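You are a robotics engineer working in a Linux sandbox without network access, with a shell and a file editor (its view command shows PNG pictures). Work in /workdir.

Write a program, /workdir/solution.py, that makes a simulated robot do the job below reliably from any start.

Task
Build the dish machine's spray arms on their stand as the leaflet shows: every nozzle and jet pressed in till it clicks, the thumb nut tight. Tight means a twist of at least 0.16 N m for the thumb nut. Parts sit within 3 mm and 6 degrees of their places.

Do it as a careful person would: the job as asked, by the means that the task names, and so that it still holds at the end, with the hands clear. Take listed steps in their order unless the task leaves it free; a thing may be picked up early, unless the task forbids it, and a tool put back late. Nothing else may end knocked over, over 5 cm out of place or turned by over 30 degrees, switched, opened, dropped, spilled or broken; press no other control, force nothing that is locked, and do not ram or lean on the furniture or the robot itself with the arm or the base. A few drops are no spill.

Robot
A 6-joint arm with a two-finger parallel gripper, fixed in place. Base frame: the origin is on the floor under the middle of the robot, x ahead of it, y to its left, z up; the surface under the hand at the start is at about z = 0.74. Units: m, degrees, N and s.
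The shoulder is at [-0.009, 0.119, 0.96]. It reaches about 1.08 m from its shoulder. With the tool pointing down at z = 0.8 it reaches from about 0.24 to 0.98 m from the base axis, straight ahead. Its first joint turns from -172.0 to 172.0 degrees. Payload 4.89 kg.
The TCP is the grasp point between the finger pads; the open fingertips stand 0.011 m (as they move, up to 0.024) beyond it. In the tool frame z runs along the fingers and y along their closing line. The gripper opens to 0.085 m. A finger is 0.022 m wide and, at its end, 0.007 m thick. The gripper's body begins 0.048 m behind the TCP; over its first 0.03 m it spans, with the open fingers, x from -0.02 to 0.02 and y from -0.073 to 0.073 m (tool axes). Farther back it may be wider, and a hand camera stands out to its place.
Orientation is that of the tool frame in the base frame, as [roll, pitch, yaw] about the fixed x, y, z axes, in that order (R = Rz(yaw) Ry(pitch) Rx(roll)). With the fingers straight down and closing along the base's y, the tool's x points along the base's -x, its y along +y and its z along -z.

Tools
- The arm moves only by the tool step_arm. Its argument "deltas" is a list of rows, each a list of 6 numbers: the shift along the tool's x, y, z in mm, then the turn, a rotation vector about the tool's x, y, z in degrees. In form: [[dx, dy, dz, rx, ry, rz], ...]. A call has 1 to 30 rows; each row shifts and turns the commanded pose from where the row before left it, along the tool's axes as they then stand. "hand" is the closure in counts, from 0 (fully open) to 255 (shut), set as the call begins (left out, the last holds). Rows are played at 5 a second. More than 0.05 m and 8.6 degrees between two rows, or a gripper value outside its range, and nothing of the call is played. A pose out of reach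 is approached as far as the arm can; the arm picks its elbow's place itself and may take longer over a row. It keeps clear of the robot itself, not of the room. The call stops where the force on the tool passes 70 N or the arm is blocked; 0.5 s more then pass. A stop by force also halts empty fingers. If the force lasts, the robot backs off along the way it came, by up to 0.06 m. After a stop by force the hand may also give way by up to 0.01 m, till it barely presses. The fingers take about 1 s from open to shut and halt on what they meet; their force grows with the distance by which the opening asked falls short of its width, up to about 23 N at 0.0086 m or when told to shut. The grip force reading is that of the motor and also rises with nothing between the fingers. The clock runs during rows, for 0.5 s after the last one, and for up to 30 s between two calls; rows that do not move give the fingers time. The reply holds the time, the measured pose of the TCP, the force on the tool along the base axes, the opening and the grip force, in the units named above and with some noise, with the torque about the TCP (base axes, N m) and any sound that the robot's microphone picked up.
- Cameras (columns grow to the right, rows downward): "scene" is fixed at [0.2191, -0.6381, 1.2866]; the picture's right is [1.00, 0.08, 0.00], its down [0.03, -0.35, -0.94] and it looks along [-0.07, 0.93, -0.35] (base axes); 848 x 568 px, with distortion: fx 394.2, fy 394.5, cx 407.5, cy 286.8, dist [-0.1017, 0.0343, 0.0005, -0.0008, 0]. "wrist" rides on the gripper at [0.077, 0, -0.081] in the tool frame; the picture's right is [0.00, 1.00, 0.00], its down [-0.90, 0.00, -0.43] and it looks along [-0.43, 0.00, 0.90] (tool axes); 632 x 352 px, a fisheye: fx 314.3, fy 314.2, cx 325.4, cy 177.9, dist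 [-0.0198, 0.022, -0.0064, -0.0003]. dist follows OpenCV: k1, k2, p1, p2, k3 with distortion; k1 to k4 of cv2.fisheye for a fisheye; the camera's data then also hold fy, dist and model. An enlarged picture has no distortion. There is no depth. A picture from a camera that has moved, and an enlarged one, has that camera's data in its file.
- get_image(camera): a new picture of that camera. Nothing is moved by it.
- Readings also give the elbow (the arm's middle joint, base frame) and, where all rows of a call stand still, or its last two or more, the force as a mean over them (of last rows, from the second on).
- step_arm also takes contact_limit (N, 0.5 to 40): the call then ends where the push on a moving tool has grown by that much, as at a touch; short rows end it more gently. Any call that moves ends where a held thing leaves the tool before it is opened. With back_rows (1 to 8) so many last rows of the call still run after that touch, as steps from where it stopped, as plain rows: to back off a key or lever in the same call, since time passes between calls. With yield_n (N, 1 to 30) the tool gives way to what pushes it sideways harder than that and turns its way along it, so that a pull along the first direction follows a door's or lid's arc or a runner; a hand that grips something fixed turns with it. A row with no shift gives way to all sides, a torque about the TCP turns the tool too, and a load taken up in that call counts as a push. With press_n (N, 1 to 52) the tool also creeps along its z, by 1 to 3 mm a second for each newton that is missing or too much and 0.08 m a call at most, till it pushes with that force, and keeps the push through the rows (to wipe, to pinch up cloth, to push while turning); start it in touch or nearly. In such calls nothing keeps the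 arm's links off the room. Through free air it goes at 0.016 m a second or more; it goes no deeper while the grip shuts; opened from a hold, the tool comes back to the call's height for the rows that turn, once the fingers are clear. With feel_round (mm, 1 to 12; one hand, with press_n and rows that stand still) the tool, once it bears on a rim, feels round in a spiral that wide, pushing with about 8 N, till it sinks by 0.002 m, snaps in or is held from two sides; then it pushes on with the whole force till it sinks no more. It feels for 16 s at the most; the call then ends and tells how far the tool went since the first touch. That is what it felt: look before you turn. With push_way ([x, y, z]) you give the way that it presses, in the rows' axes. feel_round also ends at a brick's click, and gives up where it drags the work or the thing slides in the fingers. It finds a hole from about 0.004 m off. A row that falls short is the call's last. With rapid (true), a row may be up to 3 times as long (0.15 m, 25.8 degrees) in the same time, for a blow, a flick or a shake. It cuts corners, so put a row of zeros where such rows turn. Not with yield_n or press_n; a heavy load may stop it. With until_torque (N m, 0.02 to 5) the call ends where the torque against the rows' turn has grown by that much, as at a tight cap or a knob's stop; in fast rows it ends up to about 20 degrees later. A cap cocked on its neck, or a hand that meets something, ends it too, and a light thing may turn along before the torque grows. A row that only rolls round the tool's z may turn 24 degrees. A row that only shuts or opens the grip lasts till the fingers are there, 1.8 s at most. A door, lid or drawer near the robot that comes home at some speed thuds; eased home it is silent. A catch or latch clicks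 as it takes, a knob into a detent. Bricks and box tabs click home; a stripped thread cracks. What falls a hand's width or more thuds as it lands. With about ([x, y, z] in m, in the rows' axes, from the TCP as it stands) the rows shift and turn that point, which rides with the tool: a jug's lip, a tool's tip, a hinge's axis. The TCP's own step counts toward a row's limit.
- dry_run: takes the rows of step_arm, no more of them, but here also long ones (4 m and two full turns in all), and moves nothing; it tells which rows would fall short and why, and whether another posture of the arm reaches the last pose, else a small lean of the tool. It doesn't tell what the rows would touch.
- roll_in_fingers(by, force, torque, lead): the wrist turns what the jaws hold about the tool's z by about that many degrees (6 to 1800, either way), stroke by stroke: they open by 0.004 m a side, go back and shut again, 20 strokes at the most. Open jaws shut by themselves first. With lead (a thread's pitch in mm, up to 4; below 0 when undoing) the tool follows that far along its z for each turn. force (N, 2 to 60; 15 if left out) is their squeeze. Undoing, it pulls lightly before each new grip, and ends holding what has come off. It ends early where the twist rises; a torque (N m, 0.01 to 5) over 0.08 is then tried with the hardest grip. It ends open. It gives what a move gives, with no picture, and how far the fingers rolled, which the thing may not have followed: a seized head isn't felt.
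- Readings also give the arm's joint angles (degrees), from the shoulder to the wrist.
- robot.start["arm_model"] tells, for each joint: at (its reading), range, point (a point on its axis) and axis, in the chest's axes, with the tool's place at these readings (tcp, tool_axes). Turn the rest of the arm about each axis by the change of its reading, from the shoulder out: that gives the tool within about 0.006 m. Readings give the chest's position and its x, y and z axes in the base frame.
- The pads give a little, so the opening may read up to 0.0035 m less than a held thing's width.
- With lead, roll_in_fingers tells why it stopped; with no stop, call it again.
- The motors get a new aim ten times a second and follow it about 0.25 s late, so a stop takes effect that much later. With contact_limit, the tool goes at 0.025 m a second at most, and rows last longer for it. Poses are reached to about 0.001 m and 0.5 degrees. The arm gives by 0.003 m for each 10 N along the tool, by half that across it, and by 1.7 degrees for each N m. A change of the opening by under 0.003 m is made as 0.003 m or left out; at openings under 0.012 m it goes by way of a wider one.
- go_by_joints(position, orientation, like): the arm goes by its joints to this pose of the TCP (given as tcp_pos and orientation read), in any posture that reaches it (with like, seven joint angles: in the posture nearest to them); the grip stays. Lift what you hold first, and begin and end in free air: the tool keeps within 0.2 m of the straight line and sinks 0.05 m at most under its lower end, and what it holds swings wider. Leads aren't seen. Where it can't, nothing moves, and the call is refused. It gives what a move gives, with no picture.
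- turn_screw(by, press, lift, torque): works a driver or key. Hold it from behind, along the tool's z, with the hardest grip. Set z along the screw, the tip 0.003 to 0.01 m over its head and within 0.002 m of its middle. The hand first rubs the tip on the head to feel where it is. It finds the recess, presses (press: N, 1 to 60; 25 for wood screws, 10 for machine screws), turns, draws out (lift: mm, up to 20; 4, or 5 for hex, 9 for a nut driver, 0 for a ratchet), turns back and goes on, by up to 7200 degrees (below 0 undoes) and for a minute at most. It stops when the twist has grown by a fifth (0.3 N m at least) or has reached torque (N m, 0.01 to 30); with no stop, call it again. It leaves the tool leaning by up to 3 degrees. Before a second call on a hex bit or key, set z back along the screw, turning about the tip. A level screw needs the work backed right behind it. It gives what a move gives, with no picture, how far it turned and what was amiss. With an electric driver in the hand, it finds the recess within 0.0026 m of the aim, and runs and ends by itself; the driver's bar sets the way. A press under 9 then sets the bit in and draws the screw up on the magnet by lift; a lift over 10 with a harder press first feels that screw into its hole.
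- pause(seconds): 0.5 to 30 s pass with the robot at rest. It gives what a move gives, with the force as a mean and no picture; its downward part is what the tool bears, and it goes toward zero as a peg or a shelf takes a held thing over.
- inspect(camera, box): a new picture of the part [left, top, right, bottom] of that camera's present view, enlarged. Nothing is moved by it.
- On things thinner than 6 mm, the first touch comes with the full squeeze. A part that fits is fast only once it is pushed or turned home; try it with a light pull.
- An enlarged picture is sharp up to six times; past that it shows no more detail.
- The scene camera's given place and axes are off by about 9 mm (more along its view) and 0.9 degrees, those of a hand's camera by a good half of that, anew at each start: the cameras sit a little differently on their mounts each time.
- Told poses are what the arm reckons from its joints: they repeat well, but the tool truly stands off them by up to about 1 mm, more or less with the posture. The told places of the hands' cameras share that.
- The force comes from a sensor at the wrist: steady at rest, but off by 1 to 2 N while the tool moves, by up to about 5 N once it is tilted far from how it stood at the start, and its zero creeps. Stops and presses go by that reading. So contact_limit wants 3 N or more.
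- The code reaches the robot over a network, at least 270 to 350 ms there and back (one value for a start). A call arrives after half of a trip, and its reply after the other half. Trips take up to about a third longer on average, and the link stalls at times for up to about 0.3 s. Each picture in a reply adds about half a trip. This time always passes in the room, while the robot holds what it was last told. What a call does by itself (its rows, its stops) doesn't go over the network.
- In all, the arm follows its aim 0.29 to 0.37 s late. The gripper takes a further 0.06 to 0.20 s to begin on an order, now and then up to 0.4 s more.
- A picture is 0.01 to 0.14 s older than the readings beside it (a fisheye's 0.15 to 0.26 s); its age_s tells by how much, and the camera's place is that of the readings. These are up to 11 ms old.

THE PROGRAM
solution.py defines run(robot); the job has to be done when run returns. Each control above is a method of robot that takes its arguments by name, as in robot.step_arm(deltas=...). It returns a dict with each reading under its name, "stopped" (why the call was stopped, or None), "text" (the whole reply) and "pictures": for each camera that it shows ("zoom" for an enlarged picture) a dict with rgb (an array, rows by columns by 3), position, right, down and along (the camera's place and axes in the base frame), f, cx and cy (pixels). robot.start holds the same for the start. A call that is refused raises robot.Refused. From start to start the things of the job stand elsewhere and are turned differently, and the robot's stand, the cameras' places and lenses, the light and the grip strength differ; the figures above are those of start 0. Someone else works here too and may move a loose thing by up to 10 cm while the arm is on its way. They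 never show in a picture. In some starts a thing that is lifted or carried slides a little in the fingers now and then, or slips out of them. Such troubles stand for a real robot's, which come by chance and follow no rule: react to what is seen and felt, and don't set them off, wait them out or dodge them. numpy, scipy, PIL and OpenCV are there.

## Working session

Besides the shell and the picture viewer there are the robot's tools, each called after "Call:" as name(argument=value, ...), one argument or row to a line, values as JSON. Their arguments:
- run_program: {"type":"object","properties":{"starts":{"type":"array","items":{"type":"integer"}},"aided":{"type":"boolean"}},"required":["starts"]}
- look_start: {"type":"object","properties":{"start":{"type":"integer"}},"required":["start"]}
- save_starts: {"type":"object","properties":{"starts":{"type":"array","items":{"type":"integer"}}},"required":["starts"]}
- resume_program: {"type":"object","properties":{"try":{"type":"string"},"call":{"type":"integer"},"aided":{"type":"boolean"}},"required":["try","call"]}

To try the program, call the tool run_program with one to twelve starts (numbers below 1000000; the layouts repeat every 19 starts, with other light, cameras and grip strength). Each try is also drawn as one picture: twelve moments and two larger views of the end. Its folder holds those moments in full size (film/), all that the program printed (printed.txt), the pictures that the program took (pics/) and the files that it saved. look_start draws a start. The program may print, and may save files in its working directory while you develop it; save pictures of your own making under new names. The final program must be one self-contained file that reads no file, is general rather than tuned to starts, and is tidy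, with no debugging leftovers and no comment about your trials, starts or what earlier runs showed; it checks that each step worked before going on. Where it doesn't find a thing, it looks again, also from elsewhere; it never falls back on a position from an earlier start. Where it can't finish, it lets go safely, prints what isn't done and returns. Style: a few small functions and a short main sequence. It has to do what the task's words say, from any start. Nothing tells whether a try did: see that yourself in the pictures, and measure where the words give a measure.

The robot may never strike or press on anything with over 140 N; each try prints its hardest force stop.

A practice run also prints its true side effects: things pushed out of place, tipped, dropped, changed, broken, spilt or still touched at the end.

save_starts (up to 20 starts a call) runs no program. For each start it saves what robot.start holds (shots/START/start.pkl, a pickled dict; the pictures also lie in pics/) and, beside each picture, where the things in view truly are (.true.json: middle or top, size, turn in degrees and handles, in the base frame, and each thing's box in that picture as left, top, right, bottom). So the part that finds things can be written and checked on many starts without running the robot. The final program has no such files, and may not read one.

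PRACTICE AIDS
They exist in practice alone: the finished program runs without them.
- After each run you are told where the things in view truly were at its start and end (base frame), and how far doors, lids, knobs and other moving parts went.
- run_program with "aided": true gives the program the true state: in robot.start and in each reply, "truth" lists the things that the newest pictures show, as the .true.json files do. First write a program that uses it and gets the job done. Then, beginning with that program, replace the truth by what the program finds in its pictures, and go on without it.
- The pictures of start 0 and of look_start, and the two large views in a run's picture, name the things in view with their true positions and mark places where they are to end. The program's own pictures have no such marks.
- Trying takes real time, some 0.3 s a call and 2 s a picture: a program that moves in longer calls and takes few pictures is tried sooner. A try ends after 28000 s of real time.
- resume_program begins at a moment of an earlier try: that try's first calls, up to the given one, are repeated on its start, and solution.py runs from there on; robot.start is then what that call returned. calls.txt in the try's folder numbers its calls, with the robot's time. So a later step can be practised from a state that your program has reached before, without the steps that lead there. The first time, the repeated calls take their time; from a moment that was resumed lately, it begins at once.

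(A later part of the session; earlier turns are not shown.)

Call:
run_program(
  starts=[13,0,7,15],
)

```text
start 13: the program ran to its end; ended at 114 s after 48 calls; force stops 0; side effects: none; picture: runs/014_start13/film.png
truly, at the start (base frame, m): wash arm middle [0.286, 0.346, 0.751], turned -129.0 degrees; rinse arm middle [0.111, 0.453, 0.748], turned -97.0 degrees; thrust bearing middle [0.626, 0.201, 0.745], turned 10.0 degrees; spacer sleeve middle [0.784, -0.112, 0.757], turned 145.0 degrees; top washer middle [0.435, 0.01, 0.744], turned -149.0 degrees; wash nozzle middle [0.512, 0.15, 0.756], turned 67.0 degrees; wash nozzle middle [0.517, 0.041, 0.75], turned -7.0 degrees; wash nozzle middle [0.517, -0.123, 0.75], turned 124.0 degrees; wash nozzle middle [0.711, -0.164, 0.75], turned 28.0 degrees; wash nozzle middle [0.855, -0.056, 0.75], turned 177.0 degrees; wash nozzle middle [0.727, 0.158, 0.75], turned 60.0 degrees; rinse jet middle [0.502, -0.001, 0.748], turned -43.0 degrees; rinse jet middle [0.546, -0.016, 0.75], turned 135.0 degrees; rinse jet middle [0.708, 0.214, 0.748], turned -66.0 degrees; rinse jet middle [0.453, 0.073, 0.748], turned 22.0 degrees; thumb nut middle [0.902, 0.045, 0.749], turned 104.0 degrees
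truly, at the end (base frame, m): wash arm middle [0.286, 0.346, 0.751], turned -129.0 degrees; rinse arm middle [0.111, 0.453, 0.748], turned -97.0 degrees; thrust bearing middle [0.626, 0.201, 0.745], turned 10.0 degrees; spacer sleeve middle [0.784, -0.112, 0.757], turned 145.0 degrees; top washer middle [0.435, 0.01, 0.744], turned -149.0 degrees; wash nozzle middle [0.512, 0.15, 0.756], turned 67.0 degrees; wash nozzle middle [0.517, 0.041, 0.75], turned -7.0 degrees; wash nozzle middle [0.517, -0.123, 0.75], turned 124.0 degrees; wash nozzle middle [0.711, -0.164, 0.75], turned 28.0 degrees; wash nozzle middle [0.855, -0.056, 0.75], turned 177.0 degrees; wash nozzle middle [0.727, 0.158, 0.75], turned 60.0 degrees; rinse jet middle [0.502, -0.001, 0.748], turned -43.0 degrees; rinse jet middle [0.546, -0.016, 0.75], turned 135.0 degrees; rinse jet middle [0.708, 0.214, 0.748], turned -66.0 degrees; rinse jet middle [0.453, 0.073, 0.748], turned 22.0 degrees; thumb nut middle [0.902, 0.045, 0.749], turned 104.0 degrees
[474.3 190.8 741.1] [-1.1 -3.7 10.1] [ 0.07 -0.36 -0.79] 61.68322730064392

start 0: the program ran to its end; ended at 109 s after 45 calls; force stops 0; side effects: none; picture: runs/014_start0/film.png
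truly, at the start (base frame, m): wash arm middle [0.582, 0.525, 0.751], turned -16.0 degrees; rinse arm middle [0.269, 0.591, 0.748], turned -135.0 degrees; thrust bearing middle [0.547, 0.293, 0.748], turned 2.0 degrees; spacer sleeve middle [0.813, 0.435, 0.757], turned 3.0 degrees; top washer middle [0.587, 0.135, 0.744], turned -27.0 degrees; wash nozzle middle [0.742, 0.285, 0.75], turned 115.0 degrees; wash nozzle middle [0.788, -0.046, 0.75], turned 56.0 degrees; wash nozzle middle [0.83, 0.009, 0.75], turned 51.0 degrees; wash nozzle middle [0.903, 0.276, 0.75], turned -95.0 degrees; wash nozzle middle [0.64, 0.152, 0.75], turned -23.0 degrees; wash nozzle middle [0.756, 0.245, 0.75], turned -70.0 degrees; rinse jet middle [0.723, 0.03, 0.756], turned 62.0 degrees; rinse jet middle [0.704, 0.355, 0.748], turned -150.0 degrees; rinse jet middle [0.849, 0.082, 0.756], turned 56.0 degrees; rinse jet middle [0.812, 0.133, 0.756], turned -140.0 degrees; thumb nut middle [0.919, 0.017, 0.749], turned -94.0 degrees
truly, at the end (base frame, m): wash arm middle [0.582, 0.525, 0.751], turned -16.0 degrees; rinse arm middle [0.269, 0.591, 0.748], turned -135.0 degrees; thrust bearing middle [0.547, 0.293, 0.748], turned 2.0 degrees; spacer sleeve middle [0.813, 0.435, 0.757], turned 3.0 degrees; top washer middle [0.587, 0.135, 0.744], turned -27.0 degrees; wash nozzle middle [0.742, 0.285, 0.75], turned 115.0 degrees; wash nozzle middle [0.788, -0.046, 0.75], turned 56.0 degrees; wash nozzle middle [0.83, 0.009, 0.75], turned 51.0 degrees; wash nozzle middle [0.903, 0.276, 0.75], turned -95.0 degrees; wash nozzle middle [0.64, 0.152, 0.75], turned -23.0 degrees; wash nozzle middle [0.756, 0.245, 0.75], turned -70.0 degrees; rinse jet middle [0.723, 0.03, 0.756],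 turned 62.0 degrees; rinse jet middle [0.704, 0.355, 0.748], turned -150.0 degrees; rinse jet middle [0.849, 0.082, 0.756], turned 56.0 degrees; rinse jet middle [0.812, 0.133, 0.756], turned -140.0 degrees; thumb nut middle [0.919, 0.017, 0.749], turned -94.0 degrees
[580.  368.4 740.7] [ -1.2   6.5 -13.7] [-0.72  0.15 -0.11] 61.285133838653564

start 7: the program ran to its end; ended at 101 s after 42 calls; force stops 0; side effects: none; picture: runs/014_start7/film.png
truly, at the start (base frame, m): wash arm middle [0.322, 0.208, 0.751], turned 124.0 degrees; rinse arm middle [0.283, 0.516, 0.748], turned 100.0 degrees; thrust bearing middle [0.454, 0.035, 0.745], turned 115.0 degrees; spacer sleeve middle [0.658, 0.207, 0.757], turned -19.0 degrees; top washer middle [0.712, 0.123, 0.744], turned 108.0 degrees; wash nozzle middle [0.83, 0.001, 0.758], turned -80.0 degrees; wash nozzle middle [0.774, 0.226, 0.75], turned -180.0 degrees; wash nozzle middle [0.62, 0.131, 0.756], turned 124.0 degrees; wash nozzle middle [0.679, 0.03, 0.75], turned -128.0 degrees; wash nozzle middle [0.568, -0.094, 0.75], turned 140.0 degrees; wash nozzle middle [0.566, 0.004, 0.75], turned -140.0 degrees; rinse jet middle [0.735, 0.212, 0.748], turned 1.0 degrees; rinse jet middle [0.864, 0.113, 0.749], turned 11.0 degrees; rinse jet middle [0.585, 0.064, 0.748], turned 57.0 degrees; rinse jet middle [0.833, -0.138, 0.748], turned -71.0 degrees; thumb nut middle [0.739, -0.232, 0.749], turned 108.0 degrees
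truly, at the end (base frame, m): wash arm middle [0.322, 0.208, 0.751], turned 124.0 degrees; rinse arm middle [0.283, 0.516, 0.748], turned 100.0 degrees; thrust bearing middle [0.454, 0.035, 0.745], turned 115.0 degrees; spacer sleeve middle [0.658, 0.207, 0.757], turned -19.0 degrees; top washer middle [0.712, 0.123, 0.744], turned 108.0 degrees; wash nozzle middle [0.83, 0.001, 0.758], turned -80.0 degrees; wash nozzle middle [0.774, 0.226, 0.75], turned -180.0 degrees; wash nozzle middle [0.62, 0.131, 0.756], turned 124.0 degrees; wash nozzle middle [0.679, 0.03, 0.75], turned -128.0 degrees; wash nozzle middle [0.568, -0.094, 0.75], turned 140.0 degrees; wash nozzle middle [0.566, 0.004, 0.75], turned -140.0 degrees; rinse jet middle [0.735, 0.212, 0.748], turned 1.0 degrees; rinse jet middle [0.864, 0.113, 0.749], turned 11.0 degrees; rinse jet middle [0.585, 0.064, 0.748], turned 57.0 degrees; rinse jet middle [0.833, -0.138, 0.748], turned -71.0 degrees; thumb nut middle [0.739, -0.232, 0.749], turned 108.0 degrees
[545.2 190.8 740.9] [-5.5 -1.9  7.2] [0.11 0.31 0.31] 58.306525468826294

start 15: the program ran to its end; ended at 103 s after 44 calls; force stops 0; side effects: none; picture: runs/014_start15/film.png
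truly, at the start (base frame, m): wash arm middle [0.639, 0.358, 0.751], turned 115.0 degrees; rinse arm middle [0.243, 0.577, 0.748], turned 14.0 degrees; thrust bearing middle [0.616, -0.079, 0.745], turned -10.0 degrees; spacer sleeve middle [0.573, -0.019, 0.757], turned -170.0 degrees; top washer middle [0.38, 0.246, 0.744], turned 150.0 degrees; wash nozzle middle [0.793, -0.014, 0.75], turned -33.0 degrees; wash nozzle middle [0.805, -0.061, 0.75], turned -25.0 degrees; wash nozzle middle [0.846, 0.078, 0.758], turned 44.0 degrees; wash nozzle middle [0.577, 0.06, 0.75], turned 46.0 degrees; wash nozzle middle [0.542, 0.142, 0.75], turned -66.0 degrees; wash nozzle middle [0.897, 0.201, 0.75], turned -99.0 degrees; rinse jet middle [0.913, 0.082, 0.748], turned -11.0 degrees; rinse jet middle [0.541, 0.25, 0.754], turned 27.0 degrees; rinse jet middle [0.912, 0.159, 0.748], turned -101.0 degrees; rinse jet middle [0.506, 0.161, 0.748], turned -28.0 degrees; thumb nut middle [0.714, 0.065, 0.757], turned -51.0 degrees
truly, at the end (base frame, m): wash arm middle [0.639, 0.358, 0.751], turned 115.0 degrees; rinse arm middle [0.243, 0.577, 0.748], turned 14.0 degrees; thrust bearing middle [0.616, -0.079, 0.745], turned -10.0 degrees; spacer sleeve middle [0.573, -0.019, 0.757], turned -170.0 degrees; top washer middle [0.38, 0.246, 0.744], turned 150.0 degrees; wash nozzle middle [0.793, -0.014, 0.75], turned -33.0 degrees; wash nozzle middle [0.805, -0.061, 0.75], turned -25.0 degrees; wash nozzle middle [0.846, 0.078, 0.758], turned 44.0 degrees; wash nozzle middle [0.577, 0.06, 0.75], turned 46.0 degrees; wash nozzle middle [0.542, 0.142, 0.75], turned -66.0 degrees; wash nozzle middle [0.897, 0.201, 0.75], turned -99.0 degrees; rinse jet middle [0.913,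 0.082, 0.748], turned -11.0 degrees; rinse jet middle [0.541, 0.25, 0.754], turned 27.0 degrees; rinse jet middle [0.912, 0.159, 0.748], turned -101.0 degrees; rinse jet middle [0.506, 0.161, 0.748], turned -28.0 degrees; thumb nut middle [0.714, 0.065, 0.757], turned -51.0 degrees
[509.6 297.2 741. ] [ 1.7 -6.9 -0.1] [ 0.08 -0.61 -0.39] 64.47144508361816
```

```bash
cd /workdir && ls dev dev/src dev/tails && cat dev/build.sh && cat dev/src/00_head.py dev/src/10_shapes.py
```

```text
dev:
base.py
build.sh
data.py
ik0.py
large.pkl
lib.py
mont.py
ov1.py
p6.pkl
src
t_detect.py
tails
tools.py

dev/src:
00_head.py
10_shapes.py
20_vision.py
30_detect.py
35_bench.py
40_arm.py
50_plan.py
60_job.py

dev/tails:
survey0.py
survey1.py
track.py
#!/bin/bash
# build.sh [tail.py ...] : solution.py = src + tails ; dev/lib.py = src
cd /workdir; cat dev/src/*.py > dev/lib.py; cat dev/lib.py "$@" > solution.py; python3 -m py_compile solution.py
"""Builds the dish machine's spray arms on their stand.

The hand camera maps the bench and is calibrated on the stand. Each part is measured by fitting
its known shape to the edges in a picture, gripped from a direction that is clear, measured again
in the hand, seated and checked. Lengths are in mm, angles in degrees and poses are 4 x 4 matrices.
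"""
from dataclasses import dataclass, field
from functools import cached_property, lru_cache
from itertools import product

import cv2
import numpy as np
from scipy.spatial.transform import Rotation

X, Y, Z = np.eye(3)
BENCH_LEVEL = 740.0


class Trouble(Exception):
    """A step did not work out."""


# ---------------------------------------------------------------- geometry

def unit(v):
    return v / np.maximum(np.linalg.norm(v, axis=-1, keepdims=True), 1e-9)


def dot(a, b):
    return np.sum(a * b, axis=-1)


def turn(axis, degrees):
    """The rotation about an axis; either may be an array of many."""
    return Rotation.from_rotvec(np.asarray(degrees, float)[..., None] * axis, degrees=True).as_matrix()


def angle_between(a, b):
    return np.degrees(np.arccos(np.clip(dot(unit(a), unit(b)), -1, 1)))


def swing(a, b):
    """The shortest rotation that takes direction a to direction b."""
    axis = np.cross(a, b)
    if np.linalg.norm(axis) < 1e-6:
        axis = np.cross(a, X if abs(a[0]) < 0.9 else Y)
    return turn(unit(axis), angle_between(a, b))


def pose(place=(0, 0, 0), rotation=np.eye(3)):
    place, rotation = np.asarray(place, float), np.asarray(rotation, float)
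    T = np.zeros(np.broadcast_shapes(place.shape[:-1], rotation.shape[:-2]) + (4, 4))
    T[..., :3, :3], T[..., :3, 3], T[..., 3, 3] = rotation, place, 1
    return T


def flat_pose(place, heading):
    return pose(place, turn(Z, heading))


def aimed(place, heading, lean):
    """A tool pose whose fingers lean from straight down toward a heading, with the camera behind them."""
    return pose(place, turn(Z, heading) @ turn(Y, -np.asarray(lean, float)) @ np.diag([-1.0, 1, -1]))


def between(first, last, share):
    """The pose that share of the way from the first to the last."""
    way = Rotation.from_matrix(first[:3, :3].T @ last[:3, :3]).as_rotvec()
    return pose((1 - share) * first[:3, 3] + share * last[:3, 3],
                first[:3, :3] @ Rotation.from_rotvec(share * way).as_matrix())


def heading_of(v):
    return np.degrees(np.arctan2(v[..., 1], v[..., 0]))


def shifted(T, by):
    return pose(T[..., :3, 3] + by, T[..., :3, :3])


def apply(T, points):
    """The points (one, or rows of them) carried by a pose, or by each of many poses."""
    points = np.asarray(points)
    place = T[..., :3, 3] if points.ndim == 1 else T[..., None, :3, 3]
    return points @ np.swapaxes(T[..., :3, :3], -1, -2) + place


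def inverse(T):
    return np.linalg.inv(T)


def grid(*values):
    """One column for each list of values, with a row for every combination."""
    return [column.ravel() for column in np.meshgrid(*values, indexing="ij")]


def disc(radius):
    size = 2 * int(round(radius)) + 1
    return cv2.getStructuringElement(cv2.MORPH_ELLIPSE, (size, size))


def fill(image, corners, value):
    """Paints the convex hull of the corners."""
    corners = np.round(np.clip(corners, -2e4, 2e4) * 16).astype(np.int32)
    cv2.fillConvexPoly(image, cv2.convexHull(corners), value, cv2.LINE_8, 4)


# ---------------------------------------------------------------- the kit and the gripper

def box(xs, ys, zs):
    return np.array(list(product(xs, ys, zs)), float)


def ring(radius, z, x=0.0, y=0.0, count=40):
    angles = np.linspace(0, 2 * np.pi, count, endpoint=False)
    return np.stack([x + radius * np.cos(angles), y + radius * np.sin(angles), np.full(count, z)], 1)


def turned(*profile, x=0.0, y=0.0):
    """A convex body of revolution through the given (radius, height) pairs."""
    return np.vstack([ring(radius, z, x, y) for radius, z in profile])


def rounded(half_x, half_y, radius, z):
    corner = ring(radius, z, count=24) @ turn(Z, 7.5).T
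    return corner + np.sign(corner) * [half_x - radius, half_y - radius, 0]


@dataclass(eq=False)
class Kind:
    """What all things of one sort share. The origin is under the middle and z is up."""
    name: str
    solids: list                                # convex pieces, each given by its corners
    marks: list = field(default_factory=list)   # closed lines that show as edges
    tint: str = None                            # the picture layer in which the outline shows
    width: float = 0.0                          # across the faces to grip
    band: tuple = (0.0, 0.0)                    # the heights between which those faces run
    faces: int = 0                              # how many ways it can be gripped; 0 if round
    count: int = 1
    seat: float = 0.0                           # the height of its origin on the finished stand
    holes: tuple = ()                           # where an arm takes its plugs
    plate: list = None                          # flat pieces that make up its figure from above

    @property
    def height(self):
        return max(solid[:, 2].max() for solid in self.solids)

    @property
    def middle(self):
        return Z * np.mean(self.band)


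def plug_kind(name, tint, count, seat, stem, head, tip):
    """A nozzle or jet from the (radius, top) of its stem, its head and its tip."""
    solids = [turned((stem[0] - 1.2, 0), (stem[0], 1.2), stem), turned((head[0], stem[1]), head, tip)]
    return Kind(name, solids, [], tint, 2 * head[0], (stem[1], head[1]), 0, count, seat)


def ring_kind(name, tint, radius, height, seat):
    body = turned((radius - 0.6, 0), (radius, 0.6), (radius, height - 0.6), (radius - 0.6, height))
    return Kind(name, [body], [ring(8.4, height)], tint, 2 * radius, (0, height), seat=seat)


def arm_kind(name, size, holes, hole_radius, seat):
    length, width, height = size
    top, holes = rounded(length / 2, width / 2, 5, height), holes + tuple(-x for x in holes)
    marks = [top, ring(8.6, height)] + [ring(hole_radius, height, x) for x in holes]
    return Kind(name, [np.vstack([top, top * [1, 1, 0]])], marks, None, width, (0, height), 2, 1, seat, holes,
                [top])


def nut_kind():
    top = ring(1, 18, count=64)
    top[:, :2] *= 16.55 - 0.45 * np.cos(np.radians(8 * heading_of(top)))[:, None]
    return Kind("thumb nut", [np.vstack([top, top * [1, 1, 0]])], [top, ring(5.4, 18)], None, 32.2, (0, 18), 8,
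                seat=111)


def stand_kind():
    solids = [box((-172, 172), (-22, 22), (0, 6)), box((-16, 16), (-130, 130), (0, 6)),
              turned((40, 0), (40, 7), (39, 8)), turned((18, 8), (18, 20))]
    for s in (1, -1):
        solids += [box((s * 152, s * 166), (-19, 19), (6, 30)), box((-13, 13), (s * 110, s * 124), (6, 86))]
        for t in (1, -1):
            solids += [box((s * 152, s * 166), (t * 19, t * 25), (6, 42)),
                       box((t * 13, t * 19), (s * 110, s * 124), (6, 99))]
    screws = [ring(4, 6.3, x, y) for x, y in ((110, 0), (-110, 0), (0, 75.5), (0, -75.5))]
    return Kind("stand", solids, [ring(18, 20)] + screws, "dark", plate=solids[:3])


def board_kind():
    top = rounded(142, 81, 12, 8)
    sockets = [(x, y, 10.2) for x in (67, 117) for y in (-49, 0, 49)]
    sockets += [(17, y, 8.7) for y in (-49, 0, 49)] + [(-37, -50, 8.7)]
    pegs = [(-38, -2, 6.5), (-42, 45, 6.5), (-106, -37, 4.5), (-107, 42, 6.5)]
    solids = [np.vstack([top, top * [1, 1, 0]])]
    solids += [turned((r, 8), (r, 17), x=x, y=y) for x, y, r in sockets]
    solids += [turned((r, 8), (r, 12), x=x, y=y) for x, y, r in pegs]
    return Kind("nozzle board", solids, [ring(r - 3.5, 17, x, y) for x, y, r in sockets], "white", plate=[top])


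def leaflet_kind():
    """The origin is in the middle of its foot, and it leans back along x."""
    strips = [box((x, x + 10), (-210, 210), (0,)) for x in range(0, 150, 10)]
    sheet = np.array([[0, -210, 2], [0, 210, 2], [148, 210, 258], [148, -210, 258]], float)
    solids = [np.vstack([strip, strip + np.outer(strip[:, 0] * 1.73 + 3, Z)]) for strip in strips]
    return Kind("leaflet", solids, [sheet], plate=[box((0, 40), (-210, 210), (0,))])


STAND, BOARD, LEAFLET, NUT = stand_kind(), board_kind(), leaflet_kind(), nut_kind()
SPINDLE = Kind("spindle", [turned((8, 20), (8, 107)), turned((5, 107), (5, 126))])
BEARING = ring_kind("thrust bearing", "orange", 17, 10, seat=20)
WASH_ARM = arm_kind("wash arm", (340, 36, 22), (50, 96, 142), 6.4, seat=30)
NOZZLE = plug_kind("wash nozzle", "blue", 6, 42, stem=(5.9, 10), head=(10, 22), tip=(5.2, 27))
SLEEVE = ring_kind("spacer sleeve", "dark", 13, 34, seat=52)
RINSE_ARM = arm_kind("rinse arm", (256, 24, 16), (55, 97), 4.9, seat=86)
JET = plug_kind("rinse jet", "red", 4, 93, stem=(4.3, 9), head=(8, 20), tip=(4.2, 25))
WASHER = ring_kind("top washer", "green", 15, 9, seat=102)
ORDER = (BEARING, WASH_ARM, NOZZLE, SLEEVE, RINSE_ARM, JET, WASHER, NUT)
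ARMS = (WASH_ARM, RINSE_ARM)
PLUGS = {NOZZLE: WASH_ARM, JET: RINSE_ARM}


@dataclass(eq=False)
class Thing:
    kind: Kind
    pose: np.ndarray
    seated: bool = False
    sharpness: float = 0.0                      # pixels for each mm in the picture it was measured in
    quality: float = 0.0                        # how well its shape matched there

    @property
    def axis(self):
        return self.pose[:3, 2]

    @property
    def middle(self):
        return apply(self.pose, self.kind.middle)

    @property
    def solids(self):
        return [apply(self.pose, solid) for solid in self.kind.solids]


FULL_OPENING = 85.0
PAD_HALF = 11.0


def fingertip(opening):
    """How far the fingertips stand beyond the TCP; the linkage swings them out as it shuts."""
    return np.sqrt(57.5 ** 2 - (opening / 2 - 5.5) ** 2) - 33


def finger_boxes(opening, shut):
    """The space that the fingers sweep from one opening to a smaller one."""
    inner, outer, tip = shut / 2, opening / 2, fingertip(shut)
    return [b for s in (1, -1) for b in (
        box((-PAD_HALF, PAD_HALF), (s * inner, s * (outer + 7)), (tip - 38, tip)),
        box((-8, 8), (s * (outer + 7), s * (outer + 13)), (tip - 38, tip - 8)))]


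def body_boxes(opening):
    half, tip = opening / 2, fingertip(opening)
    knuckles = [box((-19.5, 19.5), (s * half, s * (half + 33)), (-48, tip - 40)) for s in (1, -1)]
    return knuckles + [box((-20, 20), (-73, 73), (-100, -48)), box((-36, 36), (-36, 36), (-190, -100)),
                       box((40, 98), (-13, 13), (-115, -84)), box((-57, -35), (-21, 21), (-118, -78))]


def skin(solids, spacing):
    """Points over the faces of the solids' bounding boxes."""
    points = []
    for solid in solids:
        low, high = solid.min(0), solid.max(0)
        cloud = np.stack(grid(*[np.linspace(a, b, int(np.ceil((b - a) / spacing)) + 1)
                                for a, b in zip(low, high)]), 1)
        points.append(cloud[((cloud == low) | (cloud == high)).any(1)])
    return np.vstack(points).astype(np.float32)
```

```bash
cd /workdir && cat dev/src/20_vision.py dev/src/30_detect.py
```

```text
# ---------------------------------------------------------------- pictures and shape fitting

WOOD_COLOUR = np.array([185.0, 160.0, 112.0])


class Camera:
    """The hand camera: where it is said to sit on the tool, and the error of that."""

    def __init__(self, start, tool):
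        self.lens = start["pictures"]["wrist"]
        self.on_tool = inverse(tool) @ self.told_pose(self.lens)
        self.error, self.gain = np.eye(4), np.ones(3)

    def balance(self, views):
        """Sets the colour gains so that the bench, the yellowest large thing in view, gets a set colour."""
        colours = np.vstack([cv2.blur(view.rgb, (7, 7)).reshape(-1, 3) for view in views]) + 4.0
        colours = colours[colours[:, 1] > 60]
        yellow = np.log(colours[:, 1] / colours[:, 2])
        self.gain = WOOD_COLOUR / np.median(colours[yellow > np.percentile(yellow, 96) - 0.1], 0)
        tint_layer.cache_clear()

    @staticmethod
    def told_pose(picture):
        axes = np.stack([picture["right"], picture["down"], picture["along"]], 1)
        return pose(np.array(picture["position"]) * 1000, Rotation.from_matrix(axes).as_matrix())

    def box_around(self, tool, target, half_width):
        """The part of the fisheye picture that shows the target and that much on each side."""
        ray = apply(inverse(tool @ self.on_tool), target)
        rows, columns = self.lens["rgb"].shape[:2]
        u, v = unit(ray[:2]) * np.radians(angle_between(ray, Z)) * self.lens["f"] + [self.lens["cx"], self.lens["cy"]]
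        half = min(np.arctan2(half_width, np.linalg.norm(ray)) * self.lens["f"], columns / 2 - 1)
        u, v = np.clip(u, half, columns - half), np.clip(v, 12, rows - 12)
        return [int(u - half), int(v - 12), int(u + half), int(v + 12)]


class View:
    """An enlarged, and so undistorted, picture from the hand camera."""

    def __init__(self, picture, camera, opening):
        self.camera, self.told, self.opening = camera, camera.told_pose(picture), opening
        self.rgb, self.f = picture["rgb"], picture["f"]
        self.centre = np.array([picture["cx"], picture["cy"]])
        self.tool = self.told @ inverse(camera.on_tool)
        self.size = np.array(self.rgb.shape[1::-1])

    @property
    def pose(self):
        return self.told @ self.camera.error

    @property
    def from_base(self):
        return inverse(self.pose)

    def project(self, points):
        local = apply(self.from_base, points)
        return self.centre + self.f * local[..., :2] / np.maximum(local[..., 2:], 5)

    def on_level(self, pixels, z):
        """Where the rays through these pixels meet the height z."""
        flat = (np.asarray(pixels, float) - self.centre) / self.f
        rays = np.concatenate([flat, np.ones_like(flat[..., :1])], -1) @ self.pose[:3, :3].T
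        return self.pose[:3, 3] + rays * (z - self.pose[2, 3]) / np.minimum(rays[..., 2:], -1e-3)

    def scale(self, point):
        """Pixels for each mm at that point."""
        return self.f / max(apply(self.from_base, point)[2], 5)

    def mask(self, solids, grow=0.0):
        image = np.zeros(self.rgb.shape[:2], np.uint8)
        for solid in solids:
            if (apply(self.from_base, solid)[:, 2] > 5).any():
                fill(image, self.project(solid), 1)
        return (cv2.dilate(image, disc(grow)) if grow >= 1 else image) > 0

    @cached_property
    def hand(self):
        """Where the gripper hides the bench."""
        half, tip = self.opening / 2, fingertip(self.opening)
        links = [np.vstack([box((-20, 20), (s * half, s * (half + 35)), (tip - 36,)),
                            box((-20, 20), (s * 6, s * 73), (-55,))]) for s in (1, -1)]
        solids = finger_boxes(self.opening, self.opening) + links + [box((-20, 20), (-73, 73), (-55, -46))]
        return self.mask([apply(self.tool, solid) for solid in solids], min(self.f * 0.02, 25))

    def cover(self, things, z):
        """Where the gripper or one of the things hides what lies at the height z."""
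        solids = [np.c_[solid[:, :2], np.maximum(solid[:, 2], z)]
                  for thing in things for solid in thing.solids if solid[:, 2].max() > z]
        return self.hand | self.mask(solids, 1 + self.f / 400)

    def shows(self, pixels, hidden=None, border=2):
        inside = ((pixels > border) & (pixels < self.size - 1 - border)).all(-1)
        if hidden is None:
            return inside
        u, v = np.moveaxis(np.clip(pixels, 0, self.size - 1).astype(int), -1, 0)
        return inside & ~hidden[v, u]

    def layer(self, tint):
        return tint_layer(self, tint)


    def stain(self, tint):
        """Which pixels have that tint."""
        red, green, blue = cv2.split(self.layer("log"))
        return {"blue": lambda: blue - red > 0.3,
                "red": lambda: (red - green > 0.5) & (green - blue < 0.45),
                "green": lambda: (green - red > 0.22) & (green - blue > 0.22),
                "orange": lambda: (red - blue > 0.85) & (green - blue > 0.55) & (red > np.log(110)),
                "dark": lambda: np.maximum(red, blue) < np.log(105)}[tint]()


@lru_cache(maxsize=24)
def tint_layer(view, tint):
    """The picture as a layer that is high on things of one tint; "log" keeps all three colours."""
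    rgb = cv2.GaussianBlur((view.rgb * view.camera.gain).astype(np.float32), (0, 0), 0.9)
    red, green, blue = cv2.split(rgb)
    return {"log": lambda: np.log(rgb + 12), "blue": lambda: (blue - red) / 120, "red": lambda: (red - green) / 100,
            "green": lambda: (green - red) / 90, "orange": lambda: (red - blue - 0.4 * green) / 100,
            "dark": lambda: -np.sqrt(red + green) / 5, "white": lambda: blue / 100,
            "wood": lambda: np.clip((np.log((green + 4) / (blue + 4)) - 0.21) / 0.04, -1, 1)}[tint]()


def trace(view, T, corners, spacing):
    """Points along a closed line of a thing's corners, with their pixels and the normals there."""
    loop = np.vstack([corners, corners[:1]])
    pixels = view.project(apply(T, loop))
    steps = np.diff(pixels, axis=0)
    run = np.r_[0, np.cumsum(np.linalg.norm(steps, axis=1) + 1e-6)]
    at = np.linspace(0, run[-1], max(int(run[-1] / spacing), 12), endpoint=False)
    points = np.stack([np.interp(at, run, column) for column in loop.T], 1)
    normals = unit(steps[np.searchsorted(run, at, "right") - 1] @ [[0, -1], [1, 0]])
    return points, view.project(apply(T, points)), normals


def outline(view, kind, T, spacing):
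    """Points on the silhouette of a thing, with their pixels and outward normals."""
    hulls, parts = [], []
    for solid in kind.solids:
        pixels = view.project(apply(T, solid))
        order = cv2.convexHull(pixels.astype(np.float32), returnPoints=False)[:, 0]
        normals = unit((np.roll(pixels[order], -1, 0) - pixels[order]) @ [[0, -1], [1, 0]])
        hulls.append((normals, dot(normals, pixels[order])))
        parts.append(trace(view, T, solid[order], spacing))
    points, pixels, normals = (np.vstack(column) for column in zip(*parts))
    outside = np.all([((pixels + 0.4 * normals) @ n.T - c).max(1) > 0 for n, c in hulls], 0)
    return points[outside], pixels[outside], normals[outside]


def edge_offsets(layer, pixels, normals, span):
    """How far along each normal the nearest strong edge lies, and how strong it is."""
    step = max(1.0, span / 10)
    ticks = np.arange(-np.ceil(span / step) - 2, np.ceil(span / step) + 3) * step
    line = pixels[:, None] + ticks[:, None] * normals[:, None]
    sides = [line + side * (normals @ [[0, 1], [-1, 0]])[:, None] for side in (-2, 0, 2)]
    values = np.mean([cv2.remap(layer, side.astype(np.float32), None, cv2.INTER_LINEAR,
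                                borderMode=cv2.BORDER_REPLICATE) for side in sides], 0)
    fall = values[:, :-2] - values[:, 2:]
    strength = np.linalg.norm(fall, axis=2) if fall.ndim == 3 else fall
    before, here, after = strength[:, :-2], strength[:, 1:-1], strength[:, 2:]
    peaks = here * (here >= before) * (here >= after) * np.exp(-0.7 * (ticks[2:-2] / span) ** 2)
    best = np.arange(len(pixels)), peaks.argmax(1)
    bend = np.maximum(2 * here[best] - before[best] - after[best], 1e-6)
    return ticks[2:-2][best[1]] + step * np.clip((after[best] - before[best]) / bend / 2, -1, 1), peaks[best]


def match_edges(view, kind, T, reach, hidden):
    """Pairs points of the shape with edges within reach: points, edge pixels, normals and weights."""
    scale = view.scale(T[:3, 3])
    span, spacing = max(reach * scale, 2.5), max(scale * 0.8, 4.0)
    lines = [(outline(view, kind, T, spacing), kind.tint)] if kind.tint else []
    if kind.marks and dot(T[:3, 2], unit(view.pose[:3, 3] - T[:3, 3])) > 0.3:
        traced = [trace(view, T, mark, spacing / 2) for mark in kind.marks]
        lines.append(([np.vstack(column) for column in zip(*traced)], "log"))
    found = [np.zeros((0, 8))]
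    for (points, pixels, normals), tint in lines:
        seen = view.shows(pixels, hidden)
        if seen.any():
            offsets, strength = edge_offsets(view.layer(tint), pixels[seen], normals[seen], span)
            edges = pixels[seen] + offsets[:, None] * normals[seen]
            found.append(np.c_[points[seen], edges, normals[seen], np.clip(strength / 0.1 - 0.3, 0, 1)])
    found = np.vstack(found)
    return found[:, :3], found[:, 3:5], found[:, 5:7], found[:, 7]


def misfit(view, T, centre, match):
    """The points' distances from their edges in pixels, and how moving the thing or camera changes them."""
    points, edges, normals, _ = match
    world, axes = apply(T, points), view.pose[:3, :3]
    local = apply(view.from_base, world)
    slope = np.c_[normals, -dot(normals, local[:, :2]) / local[:, 2]] * view.f / local[:, 2:]
    pull = slope @ axes.T
    jacobian = np.c_[pull, np.cross(world - centre, pull), -slope, -np.cross(local, slope)]
    return dot(view.project(world) - edges, normals), jacobian


def fit(views, kind, T, doubt, reaches, hidden=None, calibrate=False):
    """Fits a shape to pictures, from the pose T on. Returns the pose and the share of its edges found.

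    doubt is how far T may be off: sideways, in height, in tilt and in heading.
    """
    hidden = hidden or [None] * len(views)
    side, height, tilt, heading = doubt
    mount = [12, 12, 12, 0.02, 0.02, 0.02] if calibrate else [1e-6] * 6
    prior = np.diag(np.r_[side, side, height, np.radians([tilt, tilt, heading]), mount] ** -2.0)
    moved, camera = np.zeros(12), views[0].camera
    for reach in reaches:
        matches = [match_edges(view, kind, T, reach, mask) for view, mask in zip(views, hidden)]
        for narrowing in (0.5, 0.25, 0.15):
            centre, normal, gradient = apply(T, kind.middle), prior.copy(), prior @ moved
            for view, match in zip(views, matches):
                error, jacobian = misfit(view, T, centre, match)
                width = max(reach * view.scale(centre) * narrowing, 0.6)
                weight = match[3] / (width ** 2 + error ** 2) * min(1.0, 60 / max(len(error), 1))
                normal += jacobian.T * weight @ jacobian
                gradient += jacobian.T @ (weight * error)
            step = -np.linalg.solve(normal, gradient)
            moved += step
            T = pose(centre + step[:3], Rotation.from_rotvec(step[3:6]).as_matrix()) @ shifted(T, -centre)
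            if calibrate:
                camera.error = camera.error @ pose(step[6:9], Rotation.from_rotvec(step[9:]).as_matrix())
    hits = [match[3] * (np.abs(misfit(view, T, centre, match)[0]) < max(0.4 * view.scale(centre), 1.2))
            for view, match in zip(views, matches)]
    hits = np.concatenate(hits)
    return T, (hits.mean() if len(hits) > 15 else 0.0)


# ---------------------------------------------------------------- finding things

class Patch:
    """A square of the bench's plane in cells; x runs along the columns and y along the rows."""

    def __init__(self, centre, half, cell):
        self.corner, self.cell, self.count = np.asarray(centre)[:2] - half, cell, int(2 * half / cell) + 1

    def blank(self):
        return np.zeros((self.count, self.count), np.float32)

    def cells(self, points):
        return (points[..., :2] - self.corner) / self.cell

    def points(self, cells, z):
        flat = self.corner + np.asarray(cells) * self.cell
        return np.concatenate([flat, np.full_like(flat[..., :1], z)], -1)

    def read(self, image, points):
        columns, rows = np.moveaxis(np.clip(self.cells(points) + 0.5, 0, self.count - 1).astype(np.int32), -1, 0)
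        return image[rows, columns]

    def mask(self, solids):
        image = self.blank()
        for solid in solids:
            fill(image, self.cells(solid), 1)
        return image

    def wood(self, views, things, z):
        """The plane at height z as the views show it: 1 for wood, -1 for anything else, 0 if unseen."""
        points = self.points(np.indices((self.count, self.count))[::-1].transpose(1, 2, 0), z)
        total, weights = self.blank(), self.blank()
        for view in views:
            pixels = view.project(points).astype(np.float32)
            rays = points - view.pose[:3, 3]
            seen = view.shows(pixels, view.cover(things, z - 25))
            weight = seen * (view.f * rays[..., 2] / dot(rays, rays)) ** 4
            total += weight * cv2.remap(view.layer("wood"), pixels, None, cv2.INTER_LINEAR)
            weights += weight
        return total / (weights + 1e-4)


def figure_matches(wood, patch, kind, headings):
    """For each heading, where the kind's figure best stands out from the wood: (score, cell, heading)."""
    reach = max(np.linalg.norm(piece[:, :2], axis=1).max() for piece in kind.plate)
    stencil = Patch((0, 0), patch.cell * np.ceil((reach + 25) / patch.cell), patch.cell)
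    for heading in headings:
        inside = stencil.mask([piece @ turn(Z, heading).T for piece in kind.plate])
        around = cv2.dilate(inside, disc(18 / patch.cell)) - cv2.dilate(inside, disc(5 / patch.cell))
        if kind is LEAFLET:
            around *= 1 - stencil.mask([box((0, 80), (-250, 250), (0,)) @ turn(Z, heading).T])
        scores = [cv2.filter2D(wood, -1, part / abs(part.sum()), borderType=cv2.BORDER_CONSTANT)
                  for part in (around, -inside)]
        _, score, _, cell = cv2.minMaxLoc(np.minimum(*scores) + 0.5 * np.maximum(*scores))
        yield score / 1.5, cell, heading


def find_large(views, kind, known, patch, level, headings=range(0, 180, 3)):
    """Looks for the stand, the board, the leaflet or an arm; returns None if it does not show."""
    top = level + max(piece[:, 2].max() for piece in kind.plate)
    score, cell, heading = max(figure_matches(patch.wood(views, known, top), patch, kind, headings))
    if score < 0.45:
        return None
    place = patch.points(cell, level)
    views = [view for view in views if view.shows(view.project(place), border=-300)]
    hidden = [view.cover(known, top) for view in views]
    fits = [fit(views, kind, flat_pose(place, heading + flip), (8, 0.5, 0.1, 4), (8, 4, 2.5), hidden)
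            for flip in ((0, 180) if kind is BOARD else (0,))]
    T, support = max(fits, key=lambda result: result[1])
    return Thing(kind, T) if support > (0.6 if kind in ARMS else 0.3) else None


def resting_poses(kind):
    """The ways in which a small part can rest, as poses with the bench at z = 0 under its middle."""
    rotations, heights = [np.eye(3)], [kind.middle[2]]
    if kind in PLUGS:
        rotations, heights = rotations + [turn(X, 180)], heights + [kind.height - kind.middle[2]]
    if kind in PLUGS or kind is SLEEVE:
        lying = list(turn(Z, np.arange(0, 360 if kind in PLUGS else 180, 15)) @ turn(Y, 90))
        rotations, heights = rotations + lying, heights + [kind.width / 2] * len(lying)
    return pose(np.outer(heights, Z), np.array(rotations)) @ pose(-kind.middle)


def blobs(view, kind, taken):
    """Where the picture has the kind's colour, with holes filled. For the nut, where it is not wood."""
    stain = (view.stain(kind.tint) if kind.tint else view.layer("wood") < 0) & ~taken
    contours = cv2.findContours(stain.astype(np.uint8), cv2.RETR_EXTERNAL, cv2.CHAIN_APPROX_SIMPLE)[0]
    return cv2.drawContours(np.zeros(stain.shape, np.uint8), contours, -1, 1, -1) > 0


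def figure(view, kind, T):
    """The pixels on which a thing's colour is to be expected. The nut's sides mirror what is around it."""
    return view.mask([apply(T, solid) for solid in (kind.solids if kind.tint else kind.marks)])


def likeness(view, kind, T, stain, hidden):
    """The share of a thing's figure that has its colour, and the share of the figure that is in view."""
    pixels = view.project(apply(T, np.vstack(kind.solids))).astype(np.float32)
    shown = figure(view, kind, T) & ~hidden
    whole = cv2.contourArea(cv2.convexHull(pixels))
    return np.count_nonzero(shown & stain) / (np.count_nonzero(shown) + 1), np.count_nonzero(shown) / (whole + 1)


def thick_spots(view, kind, stain, level):
    """The middles of the blobs that are thick enough to be such a part, thickest first."""
    depth = cv2.distanceTransform(stain.astype(np.uint8), cv2.DIST_L2, 5)
    for _ in range(30):
        _, radius, _, pixel = cv2.minMaxLoc(depth)
        if radius < 2:
            return
        expected = kind.width / 2 * view.scale(view.on_level(pixel, level))
        cv2.circle(depth, pixel, int(max(radius, expected) * 1.3), 0, -1)
        if 0.5 * expected < radius < 1.6 * expected:
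            yield pixel


def dark_holes(view, stain, level):
    """Dark spots of the size of the nut's hole, darkest first."""
    size = 5 * view.scale(view.on_level(view.size / 2, level))
    shade = view.layer("log")[..., 1]
    depth = (cv2.GaussianBlur(shade, (0, 0), 1.6 * size) - cv2.GaussianBlur(shade, (0, 0), 0.5 * size))
    depth *= cv2.blur(stain.astype(np.float32), (int(4 * size),) * 2) > 0.6
    for _ in range(8):
        _, contrast, _, pixel = cv2.minMaxLoc(depth)
        if contrast < 0.12:
            return
        cv2.circle(depth, pixel, int(2.5 * size), 0, -1)
        yield pixel


def best_match(view, kind, guesses, stain, hidden):
    """Fits the guesses that cover the most of the colour; returns the best pose and its quality."""
    def gain(T):
        shown = figure(view, kind, T) & ~hidden
        return (2 * np.count_nonzero(shown & stain) - np.count_nonzero(shown)) / view.scale(T[:3, 3]) ** 2

    results = []
    for guess in sorted(guesses, key=gain, reverse=True)[:3]:
        T, support = fit([view], kind, guess, *SEARCH[kind], [hidden])
        results.append((support * likeness(view, kind, T, stain, hidden)[0], T))
    return max(results, key=lambda result: result[0])


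SEARCH = {kind: ((4, 0.7, 1 if kind is NUT else 8, 15), (4, 2, 1.2)) for kind in ORDER if kind not in ARMS}
```

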